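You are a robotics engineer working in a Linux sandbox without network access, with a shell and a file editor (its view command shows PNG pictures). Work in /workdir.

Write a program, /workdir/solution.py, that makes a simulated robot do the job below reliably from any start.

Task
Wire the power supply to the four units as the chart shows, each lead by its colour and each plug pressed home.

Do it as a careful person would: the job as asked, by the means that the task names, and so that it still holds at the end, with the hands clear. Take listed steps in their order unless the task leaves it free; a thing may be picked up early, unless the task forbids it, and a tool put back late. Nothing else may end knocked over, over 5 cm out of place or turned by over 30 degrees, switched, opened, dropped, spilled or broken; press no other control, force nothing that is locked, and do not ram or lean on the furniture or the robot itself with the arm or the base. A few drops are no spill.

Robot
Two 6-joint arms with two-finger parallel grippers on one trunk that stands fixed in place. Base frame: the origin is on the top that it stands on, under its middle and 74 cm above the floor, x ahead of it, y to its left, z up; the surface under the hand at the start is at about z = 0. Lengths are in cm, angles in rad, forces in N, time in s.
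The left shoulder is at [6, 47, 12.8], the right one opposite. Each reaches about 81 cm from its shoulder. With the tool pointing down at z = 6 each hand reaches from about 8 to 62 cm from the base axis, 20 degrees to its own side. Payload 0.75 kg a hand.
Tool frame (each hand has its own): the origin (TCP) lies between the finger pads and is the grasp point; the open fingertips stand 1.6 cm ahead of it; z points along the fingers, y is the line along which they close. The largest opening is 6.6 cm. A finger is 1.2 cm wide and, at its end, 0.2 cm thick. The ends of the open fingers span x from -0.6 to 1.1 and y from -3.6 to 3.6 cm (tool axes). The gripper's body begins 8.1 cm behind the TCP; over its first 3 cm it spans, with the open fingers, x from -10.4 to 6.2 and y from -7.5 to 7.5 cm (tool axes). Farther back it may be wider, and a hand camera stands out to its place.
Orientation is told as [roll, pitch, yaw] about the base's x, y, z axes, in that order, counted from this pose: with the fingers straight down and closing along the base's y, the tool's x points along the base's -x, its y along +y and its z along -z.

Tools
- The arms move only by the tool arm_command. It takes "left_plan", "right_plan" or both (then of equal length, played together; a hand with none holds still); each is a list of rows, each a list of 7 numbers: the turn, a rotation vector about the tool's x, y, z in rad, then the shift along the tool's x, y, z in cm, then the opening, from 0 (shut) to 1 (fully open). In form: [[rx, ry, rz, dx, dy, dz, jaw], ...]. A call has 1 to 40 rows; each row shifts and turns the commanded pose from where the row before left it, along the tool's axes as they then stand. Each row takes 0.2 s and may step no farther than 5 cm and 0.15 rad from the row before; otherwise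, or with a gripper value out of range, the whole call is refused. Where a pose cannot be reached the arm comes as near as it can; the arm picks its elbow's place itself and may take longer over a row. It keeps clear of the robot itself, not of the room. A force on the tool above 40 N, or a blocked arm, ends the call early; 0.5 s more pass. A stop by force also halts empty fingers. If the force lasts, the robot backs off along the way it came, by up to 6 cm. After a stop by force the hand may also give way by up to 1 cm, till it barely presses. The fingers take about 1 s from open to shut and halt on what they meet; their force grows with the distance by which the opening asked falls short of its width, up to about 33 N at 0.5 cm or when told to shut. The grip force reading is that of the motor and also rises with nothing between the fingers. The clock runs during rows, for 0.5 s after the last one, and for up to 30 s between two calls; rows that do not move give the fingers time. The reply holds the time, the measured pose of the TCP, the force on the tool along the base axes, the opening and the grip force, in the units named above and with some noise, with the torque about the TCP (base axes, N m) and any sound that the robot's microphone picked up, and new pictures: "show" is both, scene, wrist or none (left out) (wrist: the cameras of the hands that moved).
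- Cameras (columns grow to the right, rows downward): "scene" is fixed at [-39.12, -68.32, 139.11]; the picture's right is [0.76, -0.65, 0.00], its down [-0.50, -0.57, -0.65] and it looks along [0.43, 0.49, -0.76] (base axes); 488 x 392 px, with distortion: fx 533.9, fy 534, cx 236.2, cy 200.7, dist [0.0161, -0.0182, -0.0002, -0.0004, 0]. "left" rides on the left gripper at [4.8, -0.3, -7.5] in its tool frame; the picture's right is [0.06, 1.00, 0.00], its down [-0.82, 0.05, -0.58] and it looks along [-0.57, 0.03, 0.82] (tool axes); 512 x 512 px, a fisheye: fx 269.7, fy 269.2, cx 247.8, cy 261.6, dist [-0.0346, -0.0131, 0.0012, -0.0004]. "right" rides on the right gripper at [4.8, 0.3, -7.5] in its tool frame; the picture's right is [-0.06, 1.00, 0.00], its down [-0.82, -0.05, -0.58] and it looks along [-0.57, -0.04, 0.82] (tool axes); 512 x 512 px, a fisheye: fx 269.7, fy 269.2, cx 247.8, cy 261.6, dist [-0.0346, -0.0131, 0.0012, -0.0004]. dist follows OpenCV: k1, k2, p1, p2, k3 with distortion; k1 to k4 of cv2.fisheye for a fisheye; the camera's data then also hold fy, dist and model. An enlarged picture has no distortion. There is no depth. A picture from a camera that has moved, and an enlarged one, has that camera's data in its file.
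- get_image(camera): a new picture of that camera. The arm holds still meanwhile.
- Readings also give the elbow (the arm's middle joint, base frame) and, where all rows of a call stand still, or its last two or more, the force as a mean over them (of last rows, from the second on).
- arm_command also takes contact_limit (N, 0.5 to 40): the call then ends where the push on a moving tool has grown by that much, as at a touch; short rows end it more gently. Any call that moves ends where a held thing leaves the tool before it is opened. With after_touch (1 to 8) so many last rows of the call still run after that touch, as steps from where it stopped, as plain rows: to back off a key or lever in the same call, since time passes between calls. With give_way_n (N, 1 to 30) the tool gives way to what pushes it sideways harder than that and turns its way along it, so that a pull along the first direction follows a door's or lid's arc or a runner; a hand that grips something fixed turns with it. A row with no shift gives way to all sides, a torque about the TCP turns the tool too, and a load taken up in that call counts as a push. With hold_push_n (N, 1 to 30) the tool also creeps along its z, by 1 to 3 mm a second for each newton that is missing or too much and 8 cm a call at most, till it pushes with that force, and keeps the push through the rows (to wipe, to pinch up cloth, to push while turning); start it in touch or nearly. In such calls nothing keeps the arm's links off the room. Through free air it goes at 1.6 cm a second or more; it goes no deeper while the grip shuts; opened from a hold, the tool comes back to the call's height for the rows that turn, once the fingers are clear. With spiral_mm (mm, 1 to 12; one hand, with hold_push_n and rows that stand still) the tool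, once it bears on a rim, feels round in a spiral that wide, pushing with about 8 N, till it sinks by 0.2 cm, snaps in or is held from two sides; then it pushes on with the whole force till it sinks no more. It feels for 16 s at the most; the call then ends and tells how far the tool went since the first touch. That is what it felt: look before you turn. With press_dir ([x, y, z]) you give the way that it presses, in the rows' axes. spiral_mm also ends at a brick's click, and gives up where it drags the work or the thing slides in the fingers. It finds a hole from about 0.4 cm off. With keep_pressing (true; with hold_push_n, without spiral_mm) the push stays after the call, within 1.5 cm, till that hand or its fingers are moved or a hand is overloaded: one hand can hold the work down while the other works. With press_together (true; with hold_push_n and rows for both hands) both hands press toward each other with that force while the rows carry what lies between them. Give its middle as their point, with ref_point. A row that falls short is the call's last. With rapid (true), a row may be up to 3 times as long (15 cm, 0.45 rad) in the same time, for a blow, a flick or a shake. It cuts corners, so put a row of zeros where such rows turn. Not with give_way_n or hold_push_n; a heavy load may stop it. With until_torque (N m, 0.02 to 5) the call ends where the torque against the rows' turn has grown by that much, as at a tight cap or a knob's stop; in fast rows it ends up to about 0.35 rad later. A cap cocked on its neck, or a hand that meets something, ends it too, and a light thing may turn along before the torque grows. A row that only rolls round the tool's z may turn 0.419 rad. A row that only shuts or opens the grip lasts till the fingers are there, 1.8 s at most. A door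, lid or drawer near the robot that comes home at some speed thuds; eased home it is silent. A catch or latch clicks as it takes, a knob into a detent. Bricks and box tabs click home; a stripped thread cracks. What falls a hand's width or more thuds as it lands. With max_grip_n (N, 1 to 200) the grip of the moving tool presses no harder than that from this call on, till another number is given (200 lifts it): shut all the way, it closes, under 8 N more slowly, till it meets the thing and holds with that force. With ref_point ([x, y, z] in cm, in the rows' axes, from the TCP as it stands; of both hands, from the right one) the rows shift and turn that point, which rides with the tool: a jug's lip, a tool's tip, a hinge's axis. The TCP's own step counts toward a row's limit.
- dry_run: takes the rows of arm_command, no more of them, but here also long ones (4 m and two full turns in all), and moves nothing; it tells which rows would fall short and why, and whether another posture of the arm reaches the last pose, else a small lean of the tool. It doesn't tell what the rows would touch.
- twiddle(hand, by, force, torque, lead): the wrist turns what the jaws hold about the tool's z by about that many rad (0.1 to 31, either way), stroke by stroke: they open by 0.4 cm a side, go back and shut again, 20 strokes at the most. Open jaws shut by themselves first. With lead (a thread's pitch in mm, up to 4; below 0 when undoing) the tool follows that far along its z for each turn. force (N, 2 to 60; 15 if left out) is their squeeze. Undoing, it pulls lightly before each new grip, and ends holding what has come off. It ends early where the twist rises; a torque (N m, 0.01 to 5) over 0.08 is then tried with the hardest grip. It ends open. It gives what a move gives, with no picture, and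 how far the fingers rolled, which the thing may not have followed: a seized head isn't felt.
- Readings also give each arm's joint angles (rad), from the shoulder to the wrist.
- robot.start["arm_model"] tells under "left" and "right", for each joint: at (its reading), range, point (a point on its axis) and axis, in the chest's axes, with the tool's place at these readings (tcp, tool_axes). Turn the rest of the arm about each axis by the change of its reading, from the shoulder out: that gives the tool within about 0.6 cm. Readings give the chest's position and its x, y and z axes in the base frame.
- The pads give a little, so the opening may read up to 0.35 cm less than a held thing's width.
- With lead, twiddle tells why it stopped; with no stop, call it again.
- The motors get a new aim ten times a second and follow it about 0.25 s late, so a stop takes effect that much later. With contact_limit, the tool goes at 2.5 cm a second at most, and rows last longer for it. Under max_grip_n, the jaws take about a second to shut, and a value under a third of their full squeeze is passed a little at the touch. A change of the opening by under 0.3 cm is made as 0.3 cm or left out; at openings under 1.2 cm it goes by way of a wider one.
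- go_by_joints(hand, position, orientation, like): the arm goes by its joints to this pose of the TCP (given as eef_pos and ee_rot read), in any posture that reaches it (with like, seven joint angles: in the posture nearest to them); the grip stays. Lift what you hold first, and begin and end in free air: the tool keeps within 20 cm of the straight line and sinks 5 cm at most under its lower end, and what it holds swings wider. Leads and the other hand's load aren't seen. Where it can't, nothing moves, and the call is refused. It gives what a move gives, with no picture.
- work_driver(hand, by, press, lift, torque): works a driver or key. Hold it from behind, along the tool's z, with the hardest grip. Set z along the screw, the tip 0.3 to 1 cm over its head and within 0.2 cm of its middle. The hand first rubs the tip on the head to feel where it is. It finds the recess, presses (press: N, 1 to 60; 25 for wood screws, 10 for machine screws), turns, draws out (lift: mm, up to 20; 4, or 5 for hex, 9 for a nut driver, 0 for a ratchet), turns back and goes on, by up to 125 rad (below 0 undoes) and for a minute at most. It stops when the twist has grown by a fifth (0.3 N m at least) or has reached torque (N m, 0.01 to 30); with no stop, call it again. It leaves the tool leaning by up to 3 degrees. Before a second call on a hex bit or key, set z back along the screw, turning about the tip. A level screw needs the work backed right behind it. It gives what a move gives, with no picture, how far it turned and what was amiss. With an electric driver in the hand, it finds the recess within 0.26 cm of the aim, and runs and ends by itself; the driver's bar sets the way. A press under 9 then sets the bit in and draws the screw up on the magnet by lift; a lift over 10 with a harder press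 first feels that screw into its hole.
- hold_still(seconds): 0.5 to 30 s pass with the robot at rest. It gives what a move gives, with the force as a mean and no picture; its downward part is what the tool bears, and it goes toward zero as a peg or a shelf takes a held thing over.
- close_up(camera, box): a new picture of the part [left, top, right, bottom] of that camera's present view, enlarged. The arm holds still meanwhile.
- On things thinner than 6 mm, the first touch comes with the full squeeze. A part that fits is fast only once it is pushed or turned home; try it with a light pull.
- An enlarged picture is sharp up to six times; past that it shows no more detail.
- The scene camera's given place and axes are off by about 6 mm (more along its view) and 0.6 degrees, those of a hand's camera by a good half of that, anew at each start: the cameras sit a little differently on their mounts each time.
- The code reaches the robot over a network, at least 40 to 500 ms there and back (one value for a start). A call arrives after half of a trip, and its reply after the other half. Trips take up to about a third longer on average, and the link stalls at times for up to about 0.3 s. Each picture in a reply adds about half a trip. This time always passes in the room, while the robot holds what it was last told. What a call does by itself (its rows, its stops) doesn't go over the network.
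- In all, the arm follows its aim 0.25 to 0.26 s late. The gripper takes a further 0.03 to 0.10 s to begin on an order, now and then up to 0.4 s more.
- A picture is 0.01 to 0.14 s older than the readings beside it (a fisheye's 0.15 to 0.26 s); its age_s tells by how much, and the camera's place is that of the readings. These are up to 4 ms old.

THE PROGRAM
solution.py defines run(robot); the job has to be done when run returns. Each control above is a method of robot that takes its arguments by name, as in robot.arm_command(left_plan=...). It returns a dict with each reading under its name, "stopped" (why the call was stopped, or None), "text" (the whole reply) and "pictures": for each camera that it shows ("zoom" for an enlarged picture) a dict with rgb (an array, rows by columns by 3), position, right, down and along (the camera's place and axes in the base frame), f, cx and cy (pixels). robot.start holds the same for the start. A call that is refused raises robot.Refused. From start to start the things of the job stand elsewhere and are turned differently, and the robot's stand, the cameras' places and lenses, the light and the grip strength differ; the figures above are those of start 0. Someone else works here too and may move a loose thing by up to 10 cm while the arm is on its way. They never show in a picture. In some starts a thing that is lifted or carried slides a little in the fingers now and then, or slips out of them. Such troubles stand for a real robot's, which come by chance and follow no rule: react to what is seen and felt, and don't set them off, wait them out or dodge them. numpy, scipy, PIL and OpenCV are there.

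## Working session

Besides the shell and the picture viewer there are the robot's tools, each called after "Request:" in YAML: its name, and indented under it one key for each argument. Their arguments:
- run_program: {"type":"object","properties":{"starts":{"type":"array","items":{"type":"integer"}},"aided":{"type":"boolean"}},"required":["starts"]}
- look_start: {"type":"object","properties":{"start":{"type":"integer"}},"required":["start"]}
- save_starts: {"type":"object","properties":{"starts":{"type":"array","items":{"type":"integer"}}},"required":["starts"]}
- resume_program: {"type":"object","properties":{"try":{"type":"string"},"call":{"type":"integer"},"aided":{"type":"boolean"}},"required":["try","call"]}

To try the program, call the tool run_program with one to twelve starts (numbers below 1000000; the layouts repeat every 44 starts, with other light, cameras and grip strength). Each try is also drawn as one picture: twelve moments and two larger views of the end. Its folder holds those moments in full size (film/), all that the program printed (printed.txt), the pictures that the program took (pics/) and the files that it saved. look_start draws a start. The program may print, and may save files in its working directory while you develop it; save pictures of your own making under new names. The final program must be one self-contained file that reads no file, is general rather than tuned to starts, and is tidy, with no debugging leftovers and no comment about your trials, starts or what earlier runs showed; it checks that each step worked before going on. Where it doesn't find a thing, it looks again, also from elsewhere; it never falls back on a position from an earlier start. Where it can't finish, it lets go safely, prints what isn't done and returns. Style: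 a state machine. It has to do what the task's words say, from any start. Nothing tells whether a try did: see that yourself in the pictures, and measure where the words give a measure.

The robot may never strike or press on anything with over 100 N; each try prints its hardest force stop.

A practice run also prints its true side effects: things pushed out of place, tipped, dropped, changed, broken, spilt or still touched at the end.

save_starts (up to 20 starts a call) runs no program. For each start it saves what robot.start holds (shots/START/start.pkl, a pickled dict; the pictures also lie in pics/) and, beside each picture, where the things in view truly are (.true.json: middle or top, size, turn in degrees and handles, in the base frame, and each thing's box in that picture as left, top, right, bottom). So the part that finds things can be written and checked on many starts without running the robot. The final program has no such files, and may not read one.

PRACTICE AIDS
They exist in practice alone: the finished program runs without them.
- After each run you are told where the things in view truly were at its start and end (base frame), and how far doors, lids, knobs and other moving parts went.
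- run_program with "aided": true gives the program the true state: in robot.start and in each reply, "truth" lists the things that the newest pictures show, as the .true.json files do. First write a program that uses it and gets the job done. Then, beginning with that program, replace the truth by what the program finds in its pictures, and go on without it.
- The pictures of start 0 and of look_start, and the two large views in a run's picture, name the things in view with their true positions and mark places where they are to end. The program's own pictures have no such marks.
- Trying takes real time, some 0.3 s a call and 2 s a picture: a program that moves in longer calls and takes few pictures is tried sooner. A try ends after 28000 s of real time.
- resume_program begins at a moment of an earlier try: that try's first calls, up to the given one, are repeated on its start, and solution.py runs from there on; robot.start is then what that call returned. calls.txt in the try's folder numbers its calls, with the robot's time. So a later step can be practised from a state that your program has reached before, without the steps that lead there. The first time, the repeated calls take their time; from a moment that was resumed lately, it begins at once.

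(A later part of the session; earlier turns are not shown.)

```bash
cd /workdir && cat src/10_geometry.py src/20_view.py src/30_base.py src/35_chart.py
```

```text
"""Wires the power supply to the four units as the chart shows. Lengths are in cm, angles in rad."""
import copy
import itertools
from collections import Counter, namedtuple
from enum import Enum, auto

import cv2
import numpy as np
from PIL import Image, ImageDraw, ImageFont
from scipy import ndimage
from scipy.linalg import block_diag
from scipy.optimize import least_squares
from scipy.spatial.distance import cdist
from scipy.spatial.transform import Rotation

# ---------------------------------------------------------------- geometry

UP = np.array([0.0, 0.0, 1.0])
FINGERS_DOWN = np.diag([-1.0, 1.0, -1.0])
rad = np.radians
norm = np.linalg.norm


def unit(v):
    v = np.asarray(v, float)
    return v / (norm(v, axis=-1, keepdims=True) + 1e-12)


def turn(rotvec):
    return Rotation.from_rotvec(np.array(rotvec, float)).as_matrix()


def rotvec_of(R):
    return Rotation.from_matrix(R).as_rotvec()


def turns_about(axis, angles):
    return Rotation.from_rotvec(np.multiply.outer(angles, axis)).as_matrix()


def level(heading):
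    """The horizontal direction with that heading."""
    return np.stack([np.cos(heading), np.sin(heading), 0 * heading], axis=-1)


def heading_of(v):
    return np.arctan2(v[..., 1], v[..., 0])


def wrapped(angle):
    return (angle + np.pi) % (2 * np.pi) - np.pi


def angle_between(a, b):
    return np.arccos(np.clip(np.sum(unit(a) * unit(b), axis=-1), -1, 1))


def turn_onto(a, b):
    """The smallest rotation that takes direction a to direction b."""
    return turn(unit(np.cross(a, b)) * angle_between(a, b))


def across(axis):
    """Two unit vectors square to axis and to each other."""
    u = unit(np.cross(axis, UP if abs(axis[2]) < 0.9 else [1.0, 0.0, 0.0]))
    return u, np.cross(axis, u)


def tool_axes(yaw, pitch=0.0):
    """Tool axes turned by yaw; a positive pitch points the fingers toward the camera's side."""
    return turn(UP * yaw) @ turn([0, pitch, 0]) @ FINGERS_DOWN


class Pose:
    """A rigid transform: axes as the columns of R, origin at p."""

    def __init__(self, R=np.eye(3), p=(0, 0, 0)):
        self.R, self.p = np.array(R, float), np.array(p, float)

    def __matmul__(self, other):
        return Pose(self.R @ other.R, self.R @ other.p + self.p)

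    def __call__(self, points):
        return np.asarray(points, float) @ self.R.T + self.p

    def local(self, points):
        return (np.asarray(points, float) - self.p) @ self.R

    def inverse(self):
        return Pose(self.R.T, -self.R.T @ self.p)

    def shifted(self, shift):
        return Pose(self.R, self.p + shift)

    def nudged(self, x):
        """Shifted by x[:3] and turned about its own origin by x[3:], both in outer axes."""
        return Pose(turn(x[3:]) @ self.R, self.p + x[:3])

    def offset_to(self, other):
        return np.r_[other.p - self.p, rotvec_of(other.R @ self.R.T)]


# ---------------------------------------------------------------- pictures

# Corners of one finger: x, distance from its pad's plane, z (tool axes).
FINGER_HULL = np.array([(-0.6, -0.03, 1.65), (0.8, -0.03, 1.65), (0.8, 0.2, 1.65), (-0.6, 0.2, 1.65),
                        (2.35, 0.45, -4.3), (2.4, 2.55, -4.3), (-2.8, 0.45, -4.6), (2.2, 2.9, -5.0),
                        (-2.0, 0.7, -7.2), (1.8, 0.7, -7.2), (1.8, 2.9, -7.2)])

# Each lead's colour as (red minus green, yellow minus blue) once the light's tint is taken out.
HUES = {"red": (0.66, 0.34), "blue": (-0.2, -0.58), "yellow": (0.13, 0.72), "green": (-0.42, 0.13)}


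class View:
    """One picture with its lens and the best estimate of where it was taken from."""

    def __init__(self, picture, mount=None, opening=0.0, light=None):
        self.rgb = np.ascontiguousarray(picture["rgb"], np.uint8)
        self.size = np.array(self.rgb.shape[1::-1])
        self.focal = np.array([picture["f"], picture.get("fy", picture["f"])], float)
        self.centre = np.array([picture["cx"], picture["cy"]], float)
        self.fisheye = picture.get("model") == "fisheye"
        self.dist = np.array(picture.get("dist", np.zeros(4)), float)
        axes = np.column_stack([picture["right"], picture["down"], picture["along"]])
        self.pose = Pose(Rotation.from_matrix(axes).as_matrix(), picture["position"])
        self.free = np.ones(self.rgb.shape[:2], np.uint8)
        if self.fisheye:
            rows, cols = np.indices(self.free.shape)
            self.free[np.hypot(cols - self.centre[0], rows - self.centre[1]) > 1.02 * self.focal[0]] = 0
        if mount is not None:
            self._mask_gripper(mount, opening)
        self.light = self._light() if light is None else light
        self.marks = 0
        self._outlines = {}

    def _light(self):
        """The colour of the picture's bright parts."""
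        value = self.rgb.max(axis=2)
        white = np.percentile(value, 90)
        bright = self.rgb[value >= 0.5 * white] + 1.0
        return np.median(bright / bright.mean(axis=1, keepdims=True), axis=0) * (white + 1)

    def colour_depth(self, colour):
        """For each pixel, how many pixels it lies inside (above 0) or outside a patch of that colour."""
        if colour not in self._outlines:
            tinted = cv2.GaussianBlur(self.rgb.astype(np.float32), (0, 0), 0.6 if self.fisheye else 1.0) / self.light
            r, g, b = np.moveaxis(tinted / (tinted.max(axis=2, keepdims=True) + 0.05), 2, 0)
            hue = complex(*HUES[colour])
            ratio = ((r - g) + 1j * ((r + g) / 2 - b)) / hue
            share = ratio.real - 2 * np.maximum(np.abs(ratio.imag) - 0.16, 0)
            share = cv2.resize(share.astype(np.float32), None, fx=2, fy=2)
            inside = (share > 0.52).astype(np.uint8)
            inside = cv2.morphologyEx(inside, cv2.MORPH_OPEN, np.ones((3, 3), np.uint8))
            holes, count = ndimage.label(inside == 0)
            inside[(np.bincount(holes.ravel()) < 60)[holes]] = 1
            depth = np.where(inside, cv2.distanceTransform(inside, cv2.DIST_L2, 5) - 0.5,
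                             0.5 - np.minimum(cv2.distanceTransform(1 - inside, cv2.DIST_L2, 5), 400))
            self._outlines[colour] = cv2.resize(depth / 2, tuple(self.size), interpolation=cv2.INTER_AREA)
        return self._outlines[colour]

    def blobs(self, colour, least=1.5):
        """The thickest places of the patches of that colour: pixels and radii in pixels."""
        depth = cv2.GaussianBlur(self.colour_depth(colour), (0, 0), 0.7)
        rows, cols = np.nonzero((depth >= least) & (depth >= ndimage.maximum_filter(depth, 5)) & (self.free > 0))
        found = np.zeros((0, 3))
        for spot in sorted(zip(cols, rows, depth[rows, cols] + 0.5), key=lambda spot: -spot[2]):
            if np.all(norm(found[:, :2] - spot[:2], axis=1) > 2.5 * found[:, 2]):
                found = np.vstack([found, spot])
        return found[:, :2], found[:, 2]

    def _bend(self, r):
        """Radius in the picture, in focal lengths, of a ray's angle (fisheye) or tangent (otherwise)."""
        k, r2 = self.dist, r * r
        if self.fisheye:
            return r * (1 + r2 * (k[0] + r2 * (k[1] + r2 * (k[2] + r2 * k[3]))))
        r2 = np.minimum(r2, 1.0)
        return r * (1 + r2 * (k[0] + r2 * k[1]))

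    def pixels_of_local(self, c):
        side = np.hypot(c[..., 0], c[..., 1]) + 1e-9
        if self.fisheye:
            r = self._bend(np.minimum(np.arctan2(side, c[..., 2]), 1.5))
        else:
            r = self._bend(side / np.maximum(c[..., 2], 1e-2))
        return c[..., :2] * (r / side)[..., None] * self.focal + self.centre

    def pixels(self, points, pose=None):
        return self.pixels_of_local((pose or self.pose).local(points))

    def rays(self, pixels):
        xy = (np.asarray(pixels, float) - self.centre) / self.focal
        bent = norm(xy, axis=-1) + 1e-9
        r = bent.copy()
        for _ in range(6):
            r = np.minimum(r + bent - self._bend(r), 1.5 if self.fisheye else np.inf)
        angle = r if self.fisheye else np.arctan(r)
        local = np.concatenate([xy * (np.sin(angle) / bent)[..., None], np.cos(angle)[..., None]], axis=-1)
        return local @ self.pose.R.T

    def on_plane(self, pixels, height):
        rays = self.rays(pixels)
        return self.pose.p + rays * ((height - self.pose.p[2]) / np.minimum(rays[..., 2:], -1e-3))

    def sample(self, image, pixels, outside=0):
        uv = np.asarray(pixels, np.float32)
        grid = uv if uv.ndim == 3 else uv.reshape(-1, 1, 2)
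        values = cv2.remap(image, grid, None, cv2.INTER_LINEAR, borderValue=outside)
        return values.reshape(uv.shape[:-1] + image.shape[2:])

    def shows(self, points):
        """Whether the points fall inside the picture and clear of the gripper."""
        return self.sample(self.free, self.pixels(np.atleast_2d(points))) > 0

    def _mask_gripper(self, mount, opening):
        for side in (-1, 1):
            corners = (FINGER_HULL + [0, opening / 2, 0]) * [1, side, 1]
            for a, b, c in itertools.combinations(mount.local(corners), 3):
                outline = np.concatenate([np.linspace(p, q, 8) for p, q in ((a, b), (b, c), (c, a))])
                outline = outline[outline[:, 2] > 0.3]
                if len(outline) > 2:
                    polygon = np.clip(self.pixels_of_local(outline), -9000, 9000)
                    cv2.fillPoly(self.free, [np.round(polygon).astype(np.int32)], 0)


# ---------------------------------------------------------------- the machine base

# Its own frame: x runs from socket A to socket D, y from the units to the supply, z up from the table.
TOP = 4.6
COLUMNS = np.array([-9.9, -3.3, 3.3, 9.9])
SUPPLY_ROW, UNIT_ROW = 5.5, -3.9
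SOCKETS = np.array([(x, y, TOP) for y in (SUPPLY_ROW, UNIT_ROW) for x in COLUMNS])
SOCKET_NAMES = ["A", "B", "C", "D", "PUMP", "BRUSH", "LAMP", "HEATER"]
UNIT_LABEL_HEIGHTS = [1.16, 0.96, 1.18, 0.82]
BLOCKS = np.array([[(-13.5, 2.5, 0.7), (13.5, 9.0, TOP)], [(-14.2, -9.8, 0.7), (14.2, 9.8, 1.1)]]
                  + [[(x - 2.7, -8.7, 0.7), (x + 2.7, -1.3, TOP)] for x in COLUMNS])
FEET, FOOT_RADIUS = np.array([(x, y, 0.0) for x in (-12.5, 12.5) for y in (-8.1, 8.1)]), 0.9
FACE_LOW, FACE_HIGH = np.array([-15.0, -10.5]), np.array([15.0, 10.5])
FINE, COARSE = 20, 6
LETTER_WIDTHS = dict(zip("ABCDEHLMOPRSTUVWY24 ", (72, 72, 72, 72, 67, 72, 61, 83, 78, 67, 72, 67, 61, 72, 67, 94,
                                                  67, 56, 56, 28)))


def lettering(text, size):
    """Ink cover of text in bold capitals, stretched to fill size = (columns, rows)."""
    font, letters = ImageFont.load_default(100), []
    for letter in text:
        cell = np.zeros((72, LETTER_WIDTHS[letter]), np.uint8)
        if letter != " ":
            sheet = Image.new("L", (160, 160))
            ImageDraw.Draw(sheet).text((20, 10), letter, fill=255, font=font, stroke_width=3)
            left, right = (2, 2) if letter in "ATVWY" else (4, 4) if letter in "COS24" else (7, 4)
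            cell[:, left:-right] = sheet.crop(sheet.getbbox()).resize((cell.shape[1] - left - right, 72))
        letters.append(cell)
    strip = Image.fromarray(np.hstack(letters))
    return np.asarray(strip.crop(strip.getbbox()).resize(size, Image.BOX), np.float32) / 255


def draw_top_face():
    """The brightness of the base's top plane as printed, and the marks on it (middle, half size)."""
    scale = 5 * FINE
    face = np.full(((FACE_HIGH - FACE_LOW) * scale).astype(int)[::-1], 0.8, np.float32)
    marks = []

    def cell(x, y):
        return int(round((x - FACE_LOW[0]) * scale)), int(round((FACE_HIGH[1] - y) * scale))

    def write(text, x, y, width, height, shade, pieces):
        (u0, v0), (u1, v1) = cell(x - width / 2, y + height / 2), cell(x + width / 2, y - height / 2)
        ink = lettering(text, (u1 - u0, v1 - v0))
        face[v0:v1, u0:u1] += ink * (shade - face[v0:v1, u0:u1])
        for k in range(pieces):
            middle = x + width * ((k + 0.5) / pieces - 0.5)
            marks.append((middle, y, width / pieces / 2 + 0.15, height / 2 + 0.2))

    cv2.rectangle(face, cell(*BLOCKS[0, 0, :2]), cell(*BLOCKS[0, 1, :2]), 1.0, -1)
    write("POWER SUPPLY  24 V", 0.0, 8.23, 10.46, 0.7, 0.2, 4)
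    for k, x in enumerate(COLUMNS):
        dark = k % 2 == 0
        cv2.rectangle(face, cell(*BLOCKS[2 + k, 0, :2]), cell(*BLOCKS[2 + k, 1, :2]), 0.4 if dark else 1.1, -1)
        write(SOCKET_NAMES[k], x - 1.99, 5.51, 1.54, 1.68, 0.2, 1)
        write(SOCKET_NAMES[4 + k], x + 0.01, -7.31, 4.65, UNIT_LABEL_HEIGHTS[k], 1.5 if dark else 0.2, 3)
    for x, y, _ in SOCKETS:
        cv2.circle(face, cell(x, y), int(0.4 * scale), 0.9, -1)
        cv2.circle(face, cell(x, y), int(0.33 * scale), 0.25, -1)
        marks.append((x, y, 0.7, 0.7))
    return face, np.array(marks)


def detail(image, free):
    """Local contrast of a brightness image; zero where it is not free."""
    weight = free.astype(np.float32)
    shade = np.log(image + 0.03 * np.mean(image) + 1e-3) * weight
    surround = cv2.GaussianBlur(shade, (0, 0), 4) / (cv2.GaussianBlur(weight, (0, 0), 4) + 1e-3)
    band = (shade - surround) * weight
    return band / (np.sqrt(cv2.GaussianBlur(band * band, (0, 0), 5)) + 0.06)


def peak_of(scores):
    """Best score and its place (column, row) between the cells; the place is None on the border."""
    _, best, _, (u, v) = cv2.minMaxLoc(scores)
    if not (0 < u < scores.shape[1] - 1 and 0 < v < scores.shape[0] - 1):
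        return best, None
    shifts = [0.5 * (a - b) / min(a + b - 2 * best, -1e-9)
              for a, b in ((scores[v, u - 1], scores[v, u + 1]), (scores[v - 1, u], scores[v + 1, u]))]
    return best, np.array([u, v]) + shifts


class BaseFinder:
    """Finds where a picture was taken from, in the base's frame, by the print on the base's top."""

    def __init__(self):
        face, self.marks = draw_top_face()
        extent = FACE_HIGH - FACE_LOW
        self.fine = cv2.resize(face, (extent * FINE).astype(int), interpolation=cv2.INTER_AREA)
        coarse = cv2.GaussianBlur(cv2.resize(face, (extent * COARSE).astype(int), interpolation=cv2.INTER_AREA),
                                  (0, 0), 0.6)
        self.coarse = detail(coarse, np.ones_like(coarse))

    @staticmethod
    def _flatten(view, grey, camera, low, high, scale):
        """The picture laid onto the top plane, and where that is of use."""
        columns, rows = np.round((high - low) * scale).astype(int)
        x, y = np.meshgrid(low[0] + (np.arange(columns) + 0.5) / scale, high[1] - (np.arange(rows) + 0.5) / scale)
        local = camera.local(np.dstack([x, y, np.full_like(x, TOP)]))
        pixels = view.pixels_of_local(local)
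        steep = camera.p[2] - TOP > 0.17 * norm(local, axis=-1)
        return view.sample(grey, pixels), (view.sample(view.free, pixels) > 0) & steep

    def _search(self, view, grey, guesses, reach):
        """The guesses, each shifted to where the whole top plane matches best, the best first."""
        found = []
        for camera in guesses:
            flat, free = self._flatten(view, grey, camera, FACE_LOW - reach, FACE_HIGH + reach, COARSE)
            scores = cv2.matchTemplate(detail(flat, free), self.coarse, cv2.TM_CCORR)
            _, best, _, (u, v) = cv2.minMaxLoc(scores)
            found.append((best, camera.shifted([reach - u / COARSE, v / COARSE - reach, 0])))
        return [camera for _, camera in sorted(found, key=lambda pair: -pair[0])]

    def _match_marks(self, view, grey, camera, reach):
        """Marks (base frame) and the pixels at which they are seen."""
        points, pixels = [], []
        for x, y, half_x, half_y in self.marks:
            first = np.round(np.array([x - half_x - FACE_LOW[0], FACE_HIGH[1] - y - half_y]) * FINE).astype(int)
            size = np.round(np.array([half_x, half_y]) * 2 * FINE).astype(int)
            if not view.sample(view.free, view.pixels([[x, y, TOP]], camera))[0]:
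                continue
            corner = np.array([FACE_LOW[0] + first[0] / FINE, FACE_HIGH[1] - (first[1] + size[1]) / FINE])
            flat, free = self._flatten(view, grey, camera, corner - reach, corner + size / FINE + reach, FINE)
            rim = int(round(reach * FINE))
            if free[rim:-rim, rim:-rim].mean() < 0.9:
                continue
            step = norm(view.pixels([[x + 0.1, y, TOP], [x, y + 0.1, TOP]], camera)
                        - view.pixels([x, y, TOP], camera), axis=1)
            blur = np.clip(0.09 * FINE / (step + 1e-6), 0.5, 4.0)
            pattern = cv2.GaussianBlur(self.fine[first[1] - 10:first[1] + size[1] + 10,
                                                 first[0] - 10:first[0] + size[0] + 10],
                                       (0, 0), sigmaX=blur[0], sigmaY=blur[1])[10:-10, 10:-10]
            score, place = peak_of(cv2.matchTemplate(flat, pattern, cv2.TM_CCOEFF_NORMED))
            if place is not None and score > 0.66:
                shift = (place - rim) / FINE
                points.append([x, y, TOP])
                pixels.append(view.pixels([x + shift[0], y - shift[1], TOP], camera))
        return np.array(points), np.array(pixels)

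    def _refine(self, view, grey, camera, prior, spread):
        for reach in (0.9, 0.5, 0.3):
            points, pixels = self._match_marks(view, grey, camera, reach)
            if len(points) < 3:
                return camera, points[:0], None
            noise = (0.3 + 0.02 * view.focal[0] / norm(points - camera.p, axis=1))[:, None]

            def misses(x):
                return (view.pixels(points, prior.nudged(x)) - pixels) / noise

            def cost(x, softness):
                miss = misses(x)
                damped = miss / (1 + np.sum(miss ** 2, axis=1, keepdims=True) / softness ** 2) ** 0.4
                return np.r_[damped.ravel(), x / spread]

            fit = least_squares(cost, prior.offset_to(camera), args=(10 * reach,), x_scale=spread, max_nfev=40)
            camera = prior.nudged(fit.x)
        good = norm(misses(fit.x), axis=1) < 3
        return camera, points[good], np.linalg.inv(fit.jac.T @ fit.jac)

    def locate(self, view, prior, spread, reach=2.5, yaws=(0.0,), tilts=(0.0,), enough=7):
        """The camera's pose, the marks that agree with it and its covariance, starting from prior."""
        grey = view.rgb.astype(np.float32).mean(axis=2)
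        shrink = view.focal[0] / max(prior.p[2] - TOP, 10.0) / FINE
        if shrink > 1.5:
            grey = cv2.GaussianBlur(grey, (0, 0), min(0.35 * shrink, 1.5))
        about = SOCKETS[np.argmin(norm(SOCKETS - prior.p, axis=1))] if reach < 5 else np.zeros(3)
        guesses = []
        for yaw, tilt in itertools.product(yaws, tilts):
            spin = turn(UP * yaw)
            guesses.append(Pose(spin @ prior.R @ turn([tilt, 0, 0]), about + spin @ (prior.p - about)))
        best = None
        for guess in self._search(view, grey, guesses, reach)[:3]:
            result = self._refine(view, grey, guess, prior if reach < 5 else guess, spread)
            if best is None or len(result[1]) > len(best[1]):
                best = result
            if len(best[1]) >= enough:
                break
        return best


# ---------------------------------------------------------------- the chart

# Its own frame is laid out like the base's. Each dot stands for the socket of the same number.
CHART_DOTS = np.array([(x, y, z) for y, z in ((0.6, 18.2), (-6.15, 6.0)) for x in (-14.1, -4.7, 4.7, 14.1)])
DOT_SPACING = 9.4
CHART_FRONT, CHART_BACK, CHART_HALF_WIDTH, CHART_HEIGHT, CHART_LEAN = -9.7, 9.7, 21.0, 26.5, rad(61)


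def find_chart(views):
    """The chart's pose and the colour of each dot that was seen; None if the views do not show it."""
    spots = [(view.pose.p, view.rays(pixel), radius / view.focal[0], colour)
             for view in views for colour in HUES for pixel, radius in zip(*view.blobs(colour))]
    if len(spots) < 5:
        return None
    eyes, rays, sizes, colours = (np.array(column) for column in zip(*spots))

    def misses(x):
        to_dots = Pose(turn(UP * x[2]), [x[0], x[1], 0])(CHART_DOTS) - eyes[:, None]
        radius = sizes[:, None] * norm(to_dots, axis=2)
        off = np.cross(to_dots, rays[:, None])
        return off, np.where((radius > 0.5) & (radius < 1.2), norm(off, axis=2), np.inf)

    reach = (CHART_DOTS[4, 2] - eyes[:, 2]) / np.minimum(rays[:, 2], -1e-3)
    lower = (eyes + rays * reach[:, None])[(sizes * reach > 0.5) & (sizes * reach < 1.2), :2]
    best, most = None, 0
    for a, b in itertools.permutations(lower, 2):
        steps = round(norm(b - a) / DOT_SPACING)
        along = unit(b - a)
        back = np.array([-along[1], along[0]])
        if 1 <= steps <= 3 and abs(norm(b - a) - steps * DOT_SPACING) < 1.5 and back @ a > 0:
            for first in CHART_DOTS[4:8 - steps]:
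                x = np.r_[a - first[0] * along - first[1] * back, np.arctan2(along[1], along[0])]
                fits = np.clip(1 - (misses(x)[1].min(axis=0) / 2.5) ** 2, 0, 1).sum()
                if fits > most:
                    best, most = x, fits
    if most < 4:
        return None
    for within in (2.2, 1.3):
        near = misses(best)[1] < within
        if near.any(axis=0).sum() < 5:
            return None
        best = least_squares(lambda x: misses(x)[0][near].ravel(), best, loss="soft_l1", f_scale=0.3).x
    read = {k: Counter(colours[near[:, k]].tolist()).most_common(1)[0][0] for k in range(8) if near[:, k].any()}
    return Pose(turn(UP * best[2]), [best[0], best[1], 0]), read


def wiring_of(dots):
    """Each colour's supply socket and unit socket; None unless the dots that were read settle all four."""
    wiring = {colour: [] for colour in HUES}
    for row in (range(4), range(4, 8)):
        found = {dots[k]: k for k in row if k in dots}
        if len(found) < max(3, sum(k in dots for k in row)):
            return None
        for colour in HUES:
            wiring[colour].append(found.get(colour, sum(row) - sum(found.values())))
    return wiring
```

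```bash
cd /workdir && cat src/40_plug.py src/45_cord.py src/50_kinematics.py src/55_calibration.py
```

```text
# ---------------------------------------------------------------- plugs

# The plug's profile: places along it, counted from its middle toward the pin, and radii.
PIN = np.array([(2.27, 0.157), (2.105, 0.272), (1.345, 0.272)])
BODY = np.array([(1.345, 0.562), (1.227, 0.639), (-1.106, 0.639), (-1.33, 0.528)])
RELIEF = np.array([(-1.33, 0.392), (-2.27, 0.282)])
CORD = np.array([(-2.27, 0.18), (-3.2, 0.18)])
PIN_TIP, BODY_FRONT, BODY_REAR, RELIEF_END = PIN[0, 0], BODY[0, 0], BODY[-1, 0], RELIEF[-1, 0]
BODY_RADIUS, CORD_RADIUS, HOME_DEPTH = BODY[1, 1], CORD[0, 1], PIN_TIP - BODY_FRONT

# Where the outline is sampled: along the sides, and at angles (degrees) round each chamfered end.
SIDE_SAMPLES = np.array([(along, BODY_RADIUS) for along in np.linspace(-1.0, 1.1, 8)]
                        + [(along, np.interp(-along, -RELIEF[:, 0], RELIEF[:, 1])) for along in (-1.75, -2.1)]
                        + [(along, PIN[1, 1]) for along in (1.75, 1.95)])
END_SAMPLES = [(PIN[0], PIN[1], (15, 35, 55, 72, 85)), (BODY[0], BODY[1], (25, 45, 62, 80)),
               (BODY[3], BODY[2], (12, 25, 45, 62)), (RELIEF[1], RELIEF[1], (40,))]


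class Plug:
    """A plug's middle and the direction in which its pin points."""

    def __init__(self, centre, axis, score=0.0):
        self.centre, self.axis, self.score = np.array(centre, float), unit(axis), score

    def at(self, along):
        return self.centre + np.multiply.outer(along, self.axis)

    def moved(self, pose):
        return Plug(pose(self.centre), pose.R @ self.axis, self.score)

    def swung(self, rotvec, pivot):
        axis = turn(rotvec) @ self.axis
        return Plug(self.at(pivot) - pivot * axis, axis)

    @property
    def tip(self):
        return self.at(PIN_TIP)

    @property
    def floor(self):
        """The height of whatever the plug rests on."""
        return max(0.0, min(self.centre[2] - BODY_RADIUS, self.tip[2]))

    def settled(self, eye):
        """A plug that seems to lie just off the table or the base's top, moved onto it along the line of sight."""
        sight, height = self.centre - eye, self.centre[2] - BODY_RADIUS
        gaps = [gap for gap in (height, height - TOP) if -0.45 < gap < 0.65 and abs(self.axis[2]) < 0.25]
        if not gaps or unit(sight)[2] > -0.3:
            return self
        return Plug(self.centre - sight * gaps[0] / sight[2], self.axis, self.score)


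def plug_outline(centres, axes, eye):
    """Points on each plug's outline as seen from eye, their outward directions, and which part colour from none."""
    c, a = centres[:, None], axes[:, None]
    sight = unit(c - eye)
    facing = np.sum(sight * a, axis=2)
    side = unit(np.cross(a, sight))
    along, radii = np.vstack([SIDE_SAMPLES, SIDE_SAMPLES * [1, -1]]).T
    points, normals = [c + along[:, None] * a + radii[:, None] * side], [np.sign(radii)[:, None] * side]
    coloured = [(along < BODY_FRONT) & ((along > BODY_REAR) | (np.abs(facing) < 0.7))]
    for (end, rim), (start, radius), angles in END_SAMPLES:
        angles = rad(np.r_[angles, 180 - np.array(angles)])[:, None]
        sight = unit(c + end * a - eye)
        ahead = np.sign(end) * unit(a - np.sum(a * sight, axis=2, keepdims=True) * sight)
        outward = np.cos(angles) * side + np.sin(angles) * ahead
        lengthwise = np.sum(outward * a, axis=2, keepdims=True)
        radial = outward - lengthwise * a
        on_face = np.abs(lengthwise * (end - start)) > norm(radial, axis=2, keepdims=True) * (radius - rim)
        points.append(c + np.where(on_face, end, start) * a + np.where(on_face, rim, radius) * unit(radial))
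        normals.append(outward)
        off_middle = np.abs(np.sum((points[-1] - c) * side, axis=2))
        coloured.append((off_middle > 0.3) | (facing > -0.1) if end == BODY_FRONT else off_middle > 0.45)
    return tuple(np.concatenate(parts, axis=1) for parts in (points, normals, coloured))


def behind_blocks(base, eye, points):
    """Whether the machine base stands between eye and each point."""
    start = base.local(eye)
    way = (base.local(points) - start)[..., None, None, :] + 1e-9
    cuts = (BLOCKS + [[0.1], [-0.1]] - start) / way
    enter, leave = cuts.min(axis=-2).max(axis=-1), cuts.max(axis=-2).min(axis=-1)
    return np.any((enter < leave) & (enter > 0) & (enter < 1), axis=-1)


class Guesses:
    """Plug poses to be refined, trusted to within swing and, at pivot, shift (a length, or three as columns)."""

    def __init__(self, plugs, shift, swing, pivot=0.0):
        self.pivot, self.places = pivot, np.array([plug.at(pivot) for plug in plugs])
        self.axes = np.array([plug.axis for plug in plugs])
        self.sideways = np.array([across(axis) for axis in self.axes])
        self.trust = np.linalg.inv(block_diag(np.dot(shift, np.eye(3)), swing, swing)).T
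        self.x = np.zeros((len(plugs), 5))

    def poses(self, change=0.0):
        x = self.x + change
        axes = unit(self.axes + np.einsum("nk,nkj->nj", x[:, 3:], self.sideways))
        return self.places + x[:, :3] - self.pivot * axes, axes

    def improve(self, misses, weight):
        """One damped Gauss-Newton step; misses(centres, axes) gives a row for each guess."""
        r = misses(*self.poses())
        slope = np.stack([(misses(*self.poses(0.02 * step)) - r) / 0.02 for step in np.eye(5)], axis=2)
        prior = self.trust @ self.trust.T
        normal = np.einsum("nk,nki,nkj->nij", weight, slope, slope) + prior + np.diag([2, 2, 2, 6, 6])
        step = np.linalg.solve(normal, (np.einsum("nk,nki,nk->ni", weight, slope, r) + self.x @ prior)[..., None])
        self.x -= step[..., 0] / np.maximum(1, np.abs(step[..., 0] / [1, 1, 1, 0.35, 0.35]).max(axis=1, keepdims=True))


def fit_edges(view, guesses):
    """The guess that comes to lie best on the edges in an enlarged view, pin included; its score is their strength."""
    image = np.sqrt(cv2.GaussianBlur(view.rgb.astype(np.float32), (0, 0), 1.0) + 4)
    steps = np.arange(-12, 12.1, 0.5)
    for softness in (5, 4, 3, 2, 2, 1.5, 1.2, 1, 1, 1):
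        points, normals, _ = plug_outline(*guesses.poses(), view.pose.p)
        pixels = view.pixels(points)
        normals = unit(view.pixels(points + 0.01 * normals) - pixels)
        lines = pixels[:, :, None] + steps[:, None] * normals[:, :, None]
        profiles = view.sample(image, lines.reshape(len(points), -1, 2)).reshape(*lines.shape[:3], 3)
        rise = norm(profiles[:, :, 4:] - profiles[:, :, :-4], axis=-1)
        rise *= (rise >= ndimage.maximum_filter1d(rise, 7, axis=-1)) \
            & np.all((lines > 0) & (lines < view.size - 1), axis=(2, 3))[..., None]
        strength = rise / (rise + 0.6) / (1 + (steps[2:-2] / (1.5 * softness)) ** 2)
        edges = pixels + steps[2:-2][strength.argmax(axis=-1), None] * normals

        def misses(centres, axes):
            return np.sum((view.pixels(plug_outline(centres, axes, view.pose.p)[0]) - edges) * normals, axis=-1)

        guesses.improve(misses, strength.max(axis=-1) / softness ** 2)
    return max(map(Plug, *guesses.poses(), strength.max(axis=-1).mean(axis=1)), key=lambda plug: plug.score)


class PlugFinder:
    """Fits the plug's shape to the patches of one colour in views of an unchanged scene."""

    def __init__(self, views, colour, base):
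        self.views, self.colour, self.base = views, colour, base

    def _seen(self, view, points):
        return view.shows(points) & ~behind_blocks(self.base, view.pose.p, points)

    def would_show(self, plug):
        return any(norm(plug.centre - view.pose.p) < 40 and self._seen(view, plug.at(np.array([-2.0, 0.0, 1.5]))).all()
                   for view in self.views)

    def _misses(self, centres, axes):
        """How far each outline point lies from the patch's edge, and the plug under the table, in expected errors."""
        misses = []
        for view in self.views:
            points = plug_outline(centres, axes, view.pose.p)[0]
            pixels = view.pixels(points)
            depth = ndimage.map_coordinates(view.colour_depth(self.colour), np.moveaxis(pixels[..., ::-1], -1, 0),
                                            order=1, mode="nearest") + 0.4
            scale = view.focal[0] / norm(points - view.pose.p, axis=2)
            misses.append(depth / np.hypot(0.6, 0.025 * scale))
        lowest = centres[:, 2:] + np.minimum(PIN_TIP * axes[:, 2:] - 0.1, -BODY_RADIUS + 0.05)
        return np.concatenate(misses + [np.minimum(lowest, 0) / 0.15], axis=1)

    def _usable(self, centres, axes):
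        outlines = [plug_outline(centres, axes, view.pose.p) for view in self.views]
        return np.concatenate([coloured & self._seen(view, points)
                               for view, (points, _, coloured) in zip(self.views, outlines)], axis=1)

    def fit(self, guesses):
        """The guess that comes to agree best with the patches."""
        for softness in (12, 10, 8, 6, 5, 4, 3, 3, 2, 2, 2, 2):
            weight = self._usable(*guesses.poses()) / (1 + (self._misses(*guesses.poses())[:, :-1] / softness) ** 2)
            guesses.improve(self._misses, np.c_[weight, np.ones(len(weight))])
        return max(map(self.rated, map(Plug, *guesses.poses())), key=lambda plug: plug.score)

    def sharpen(self, plug, shift=0.4):
        """The plug as the edges in the first view place it; the patches tell little of its lean toward the camera."""
        view = self.views[0]
        sight = unit(plug.at(BODY_FRONT) - view.pose.p)
        hinge = unit(np.cross(plug.axis, sight))
        guesses = [plug.swung(hinge * angle, BODY_FRONT).moved(Pose(p=far * sight))
                   for angle in rad(np.arange(-24, 25, 4)) for far in (-0.3, 0.0, 0.3)]
        sharp = fit_edges(view, Guesses(guesses, shift, 0.3, BODY_FRONT))
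        return Plug(sharp.centre, sharp.axis, plug.score) if sharp.score > 0.36 else plug

    def rated(self, plug):
        """The plug, scored 1 where its silhouette and the patches agree in full and 0 or less where they do not."""
        u, v = across(plug.axis)
        angles = np.linspace(0, 2 * np.pi, 16, endpoint=False)[:, None]
        circle = np.cos(angles) * u + np.sin(angles) * v
        grid = np.stack(np.meshgrid(*[np.linspace(-3.2, 3.2, 65)] * 2), axis=-1)
        errors, weights = [], []
        for view in self.views:
            sight = plug.centre - view.pose.p
            plane = np.array(across(unit(sight)))
            shape = np.zeros(grid.shape[:2], np.uint8)
            for part in (BODY, RELIEF, CORD):
                rays = np.concatenate([plug.at(along) + radius * circle for along, radius in part]) - view.pose.p
                flat = (rays @ plane.T) * (sight @ sight / np.maximum(rays @ sight, 1e-3))[:, None]
                corners = np.round(np.clip(flat + 3.2, -50, 50) * 160).astype(np.int32)
                cv2.fillConvexPoly(shape, cv2.convexHull(corners), 1, shift=4)
                if part is RELIEF:
                    solid = shape.copy()
            near = cv2.dilate(solid, cv2.getStructuringElement(cv2.MORPH_ELLIPSE, (11, 11))) > 0
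            points = plug.centre + grid[near] @ plane
            seen = self._seen(view, points)
            depth = (view.sample(view.colour_depth(self.colour), view.pixels(points), -9) + 0.4) \
                * norm(sight) / view.focal[0]
            inside = shape[near] > 0
            wrong = np.clip(np.where(inside, -depth - 0.04, depth) / 0.06, 0, 1) * np.where(inside, 1, 1.5)
            errors.append(wrong[seen].sum() / solid.sum())
            weights.append(np.sum(seen & inside) / solid.sum())
        return Plug(plug.centre, plug.axis, 1 - (sum(errors) + 0.03) / (sum(weights) + 0.03))

    def search(self):
        """All plugs that the views agree on, the surest first."""
        heights = np.arange(0.65, 9.5, 0.35)
        starts = []
        for view in self.views:
            for pixel, size in zip(*view.blobs(self.colour)):
                points = np.array([view.on_plane(pixel, height) for height in heights])
                thickness = (size + 0.4) * norm(points - view.pose.p, axis=1) / view.focal[0]
                agreement = -4 * np.abs(thickness - BODY_RADIUS) - 0.02 * heights
                for other in self.views:
                    depth = other.sample(other.colour_depth(self.colour), other.pixels(points), -9)
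                    agreement += self._seen(other, points) * np.clip(
                        depth * norm(points - other.pose.p, axis=1) / other.focal[0], -0.6, 0.6)
                k = np.argmax(agreement)
                if 0.38 < thickness[k] < 1.1:
                    starts.append((agreement[k], points[k]))
        headings = np.arange(8) * np.pi / 4
        axes = [-UP] + [[np.cos(heading), np.sin(heading), -dip] for heading in headings for dip in (0, 1)]
        tried, plugs = [], []
        for _, start in sorted(starts, key=lambda pair: -pair[0]):
            if len(tried) < 8 and all(norm(start - point) > 1.1 for point in tried + [p.centre for p in plugs]):
                tried.append(start)
                plugs.append(self.fit(Guesses([Plug(start, axis) for axis in axes], 2.0, 3.0)))
        found = []
        for plug in sorted(plugs, key=lambda plug: -plug.score):
            if plug.score > 0.6 and all(norm(plug.centre - other.centre) > 1.15 for other in found):
                found.append(plug)
        return found


# ---------------------------------------------------------------- cords

CORD_LENGTH = 27
BENDS = np.array([(0.0, 0.0)] + [(rad(bend), (k + ring / 2) * np.pi / 4)
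                                 for ring, bend in enumerate((10, 22, 40)) for k in range(8)])


def cord_between(first, second):
    """The likely run of a cord from one plug to the other."""
    t = np.linspace(0, 1, 19)[:, None]
    a, b = first.at(RELIEF_END), second.at(RELIEF_END)
    for swell in np.arange(2.0, 20.0):
        run = (1 - t) ** 2 * (a * (1 + 2 * t) - 3 * t * swell * first.axis) \
            + t ** 2 * (b * (3 - 2 * t) - 3 * (1 - t) * swell * second.axis)
        if norm(np.diff(run, axis=0), axis=1).sum() > CORD_LENGTH:
            break
    return np.maximum(run, [-np.inf, -np.inf, CORD_RADIUS])


class CordTracer(PlugFinder):
    """Follows a cord through the views, a centimetre at a time, keeping the likeliest runs."""

    def _misfits(self, points):
        """For each view, how badly the points fit its patches; a hidden point counts as half a miss."""
        misfits = []
        for view in self.views:
            depth = view.sample(view.colour_depth(self.colour), view.pixels(points), -9)
            miss = np.clip(0.1 - depth * norm(points - view.pose.p, axis=1) / view.focal[0], 0, None) ** 2
            misfits.append(np.where(self._seen(view, points), miss / (miss + 0.2), 0.35))
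        return np.array(misfits)

    def _impossible(self, points):
        local = self.base.local(points)[:, None]
        in_block = np.all((local > BLOCKS[:, 0]) & (local < BLOCKS[:, 1]), axis=2).any(axis=1)
        in_foot = (norm((local - FEET)[..., :2], axis=2).min(axis=1) < FOOT_RADIUS) & (points[:, 2] < 1)
        return in_block | in_foot

    def trace(self, plug, twin=None):
        """The cord's run from the plug (to its twin, if that is known), and how many views show each point of it."""
        runs, ways, costs = plug.at(RELIEF_END)[None, None], -plug.axis[None], np.zeros(1)
        bends, rounds = BENDS.T[..., None]
        for left in range(CORD_LENGTH - 1, -1, -1):
            u = unit(np.cross(ways, [0.02, 0.01, 1.0]))[:, None]
            v = np.cross(ways[:, None], u)
            ways = np.cos(bends) * ways[:, None] + np.sin(bends) * (np.cos(rounds) * u + np.sin(rounds) * v)
            points, ways = (runs[:, -1:] + ways).reshape(-1, 3), ways.reshape(-1, 3)
            costs = (costs[:, None] + 2 * BENDS[:, 0] ** 2).ravel() + self._misfits(points).sum(axis=0) \
                + 2 * self._impossible(points) + 4 * np.clip(CORD_RADIUS - points[:, 2], 0, None) ** 2
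            outlook = costs
            if twin is not None:
                near = min(left, 2)
                lacking = norm(points - twin.at(RELIEF_END - near), axis=1) - (left - near)
                outlook = costs + 0.7 * np.clip(lacking, 0, None) ** 2
            order = np.argsort(outlook)[:4000]
            cells = np.round(np.c_[points / 0.4, ways / 0.5][order]).astype(np.int64) @ 997 ** np.arange(6)
            kept = order[np.sort(np.unique(cells, return_index=True)[1])[:500]]
            runs = np.concatenate([runs[kept // len(BENDS)], points[kept, None]], axis=1)
            ways, costs = ways[kept], costs[kept]
        return runs[0], np.sum(self._misfits(runs[0]) < 0.3, axis=0)


# ---------------------------------------------------------------- arm kinematics

JOINTS = [0, 1, 3, 4, 5, 6]
JOINT_YIELD = np.array([15.0, 3.4, 3.4, 13.0, 11.0, 100.0]) * 1e-5  # rad per N cm


class Kinematics:
    """Six joints: waist, shoulder, elbow and a wrist whose three axes meet."""

    def __init__(self, model, chest):
        self.at = np.array(model["at"])[JOINTS]
        self.low, self.high = np.array(model["range"])[JOINTS].T
        self.points = chest(np.array(model["point"])[JOINTS])
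        self.axes = unit(np.array(model["axis"])[JOINTS] @ chest.R.T)
        self.tool = chest @ Pose(Rotation.from_matrix(np.array(model["tool_axes"]).T).as_matrix(), model["tcp"])
        self.shoulder, elbow, wrist = self.points[[1, 2, 4]]
        self.upper, self.fore = norm(elbow - self.shoulder), norm(wrist - elbow)
        self.hand = norm(self.tool.p - wrist)
        self.sense = np.sign(self.axes[0, 2])
        self.zero = np.zeros(6)
        self.zero = wrapped(self.at - self.solve(self.tool.R, self.tool.p)[0])

    def forward(self, q):
        """The tool's pose, and the joints' points and axes."""
        chain, points, axes = Pose(), [], []
        for angle, point, axis in zip(q - self.at, self.points, self.axes):
            points.append(chain(point))
            axes.append(chain.R @ axis)
            R = turn(axis * angle)
            chain = chain @ Pose(R, point - R @ point)
        return chain @ self.tool, np.array(points), np.array(axes)

    def give(self, q, force):
        """The shift and turn by which the commanded pose has to lead the tool for it to press with that force."""
        tool, points, axes = self.forward(q)
        jacobian = np.c_[np.cross(axes, tool.p - points), axes].T
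        return jacobian @ (JOINT_YIELD * (force @ jacobian[:3]))

    def solve(self, R, p):
        """Joint angles, elbow, wrist and the reach to spare for tool poses (any number at once)."""
        z = R[..., 2]
        wrist = p - self.hand * z
        d = wrist - self.shoulder
        heading, span = np.arctan2(d[..., 1], d[..., 0]), norm(d, axis=-1)
        rise = np.arcsin(d[..., 2] / span) + np.arccos(
            np.clip((self.upper ** 2 + span ** 2 - self.fore ** 2) / (2 * self.upper * span), -1, 1))
        out = level(heading)
        side = np.cross(UP, out)
        elbow = self.shoulder + self.upper * (np.cos(rise)[..., None] * out + np.sin(rise)[..., None] * UP)
        fore = unit(wrist - elbow)
        dip = np.arctan2(-fore[..., 2], np.sum(fore * out, axis=-1))
        hinge = unit(np.cross(fore, z))
        roll = np.arctan2(np.sum(np.cross(side, hinge) * fore, axis=-1), np.sum(side * hinge, axis=-1))
        y = R[..., 1]
        spin = np.arctan2(np.sum(np.cross(hinge, y) * z, axis=-1), np.sum(hinge * y, axis=-1))
        q = np.stack([self.sense * heading, -rise, dip + rise, self.sense * roll, angle_between(fore, z),
                      self.sense * spin], axis=-1)
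        return wrapped(q + self.zero), elbow, wrist, self.upper + self.fore - span


# ---------------------------------------------------------------- self-calibration

SIDES = ("left", "right")
ARM_SPREAD = np.r_[rad([1.2, 1.0, 1.0, 2.5, 2.0, 2.5]), 0.35, 0.35, 0.6, rad([0.4] * 3)]
SIGHT_NOISE = np.r_[[0.05] * 3, rad([0.2] * 3)]


class Calibration:
    """Kalman filter over each arm's joint offsets and camera mount, and the machine base's x, y and turn."""

    def __init__(self, kinematics, mounts):
        self.kinematics, self.mounts = kinematics, mounts
        self.x = np.zeros(27)
        self.cov = np.diag(np.r_[ARM_SPREAD, ARM_SPREAD, 1, 1, 1] ** 2)

    @staticmethod
    def _block(side):
        return np.arange(12) + 12 * SIDES.index(side)

    def offsets(self, side):
        return self.x[self._block(side)[:6]]

    def base(self, x=None):
        x = self.x if x is None else x
        return Pose(turn(UP * x[26]), [x[24], x[25], 0.0])

    def mount(self, side, x=None):
        return self.mounts[side].nudged((self.x if x is None else x)[self._block(side)[6:]])

    def tool(self, side, read, q, x=None):
        """Where the tool truly is when it reads as read, at joint angles q."""
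        kinematics, offsets = self.kinematics[side], (self.x if x is None else x)[self._block(side)[:6]]
        return kinematics.forward(q + offsets)[0] @ kinematics.forward(q)[0].inverse() @ read

    def place_base(self, pose, spread):
        self.x[24:] = pose.p[0], pose.p[1], np.arctan2(pose.R[1, 0], pose.R[0, 0])
        self.cov[24:], self.cov[:, 24:] = 0, 0
        self.cov[24:, 24:] = np.diag([spread, spread, spread / 20]) ** 2

    def expect(self, side, read, q):
        """The hand camera's pose in the base's frame, its derivative by the state, and its covariance."""
        def camera(x):
            return self.base(x).inverse() @ self.tool(side, read, q, x) @ self.mount(side, x)

        expected, slope = camera(self.x), np.zeros((6, 27))
        for k in np.r_[self._block(side), 24:27]:
            slope[:, k] = expected.offset_to(camera(self.x + 1e-4 * np.eye(27)[k])) / 1e-4
        return expected, slope, slope @ self.cov @ slope.T + np.diag(SIGHT_NOISE ** 2)

    def doubt(self, side, pose=None):
        """How unsure the camera's place on the hand is, or would be after a sighting from that tool pose."""
        cov = self.cov
        if pose is not None:
            _, slope, spread = self.expect(side, pose, self.kinematics[side].solve(pose.R, pose.p)[0])
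            cov = cov - cov @ slope.T @ np.linalg.solve(spread, slope @ cov)
        return np.sqrt(np.diag(cov)[self._block(side)[6:9]].sum())

    def observe(self, side, read, q, camera, cov):
        """Takes in a sighting of the base. Returns False, and learns nothing, if it does not fit."""
        self.cov[24:, 24:] += np.diag([0.02, 0.02, 0.001]) ** 2
        expected, slope, spread = self.expect(side, read, q)
        surprise, weight = expected.offset_to(camera), np.linalg.inv(spread + cov)
        if surprise @ weight @ surprise > 45:
            return False
        gain = self.cov @ slope.T @ weight
        self.x += gain @ surprise
        self.cov = self.cov - gain @ slope @ self.cov
        self.cov = (self.cov + self.cov.T) / 2
        return True
```

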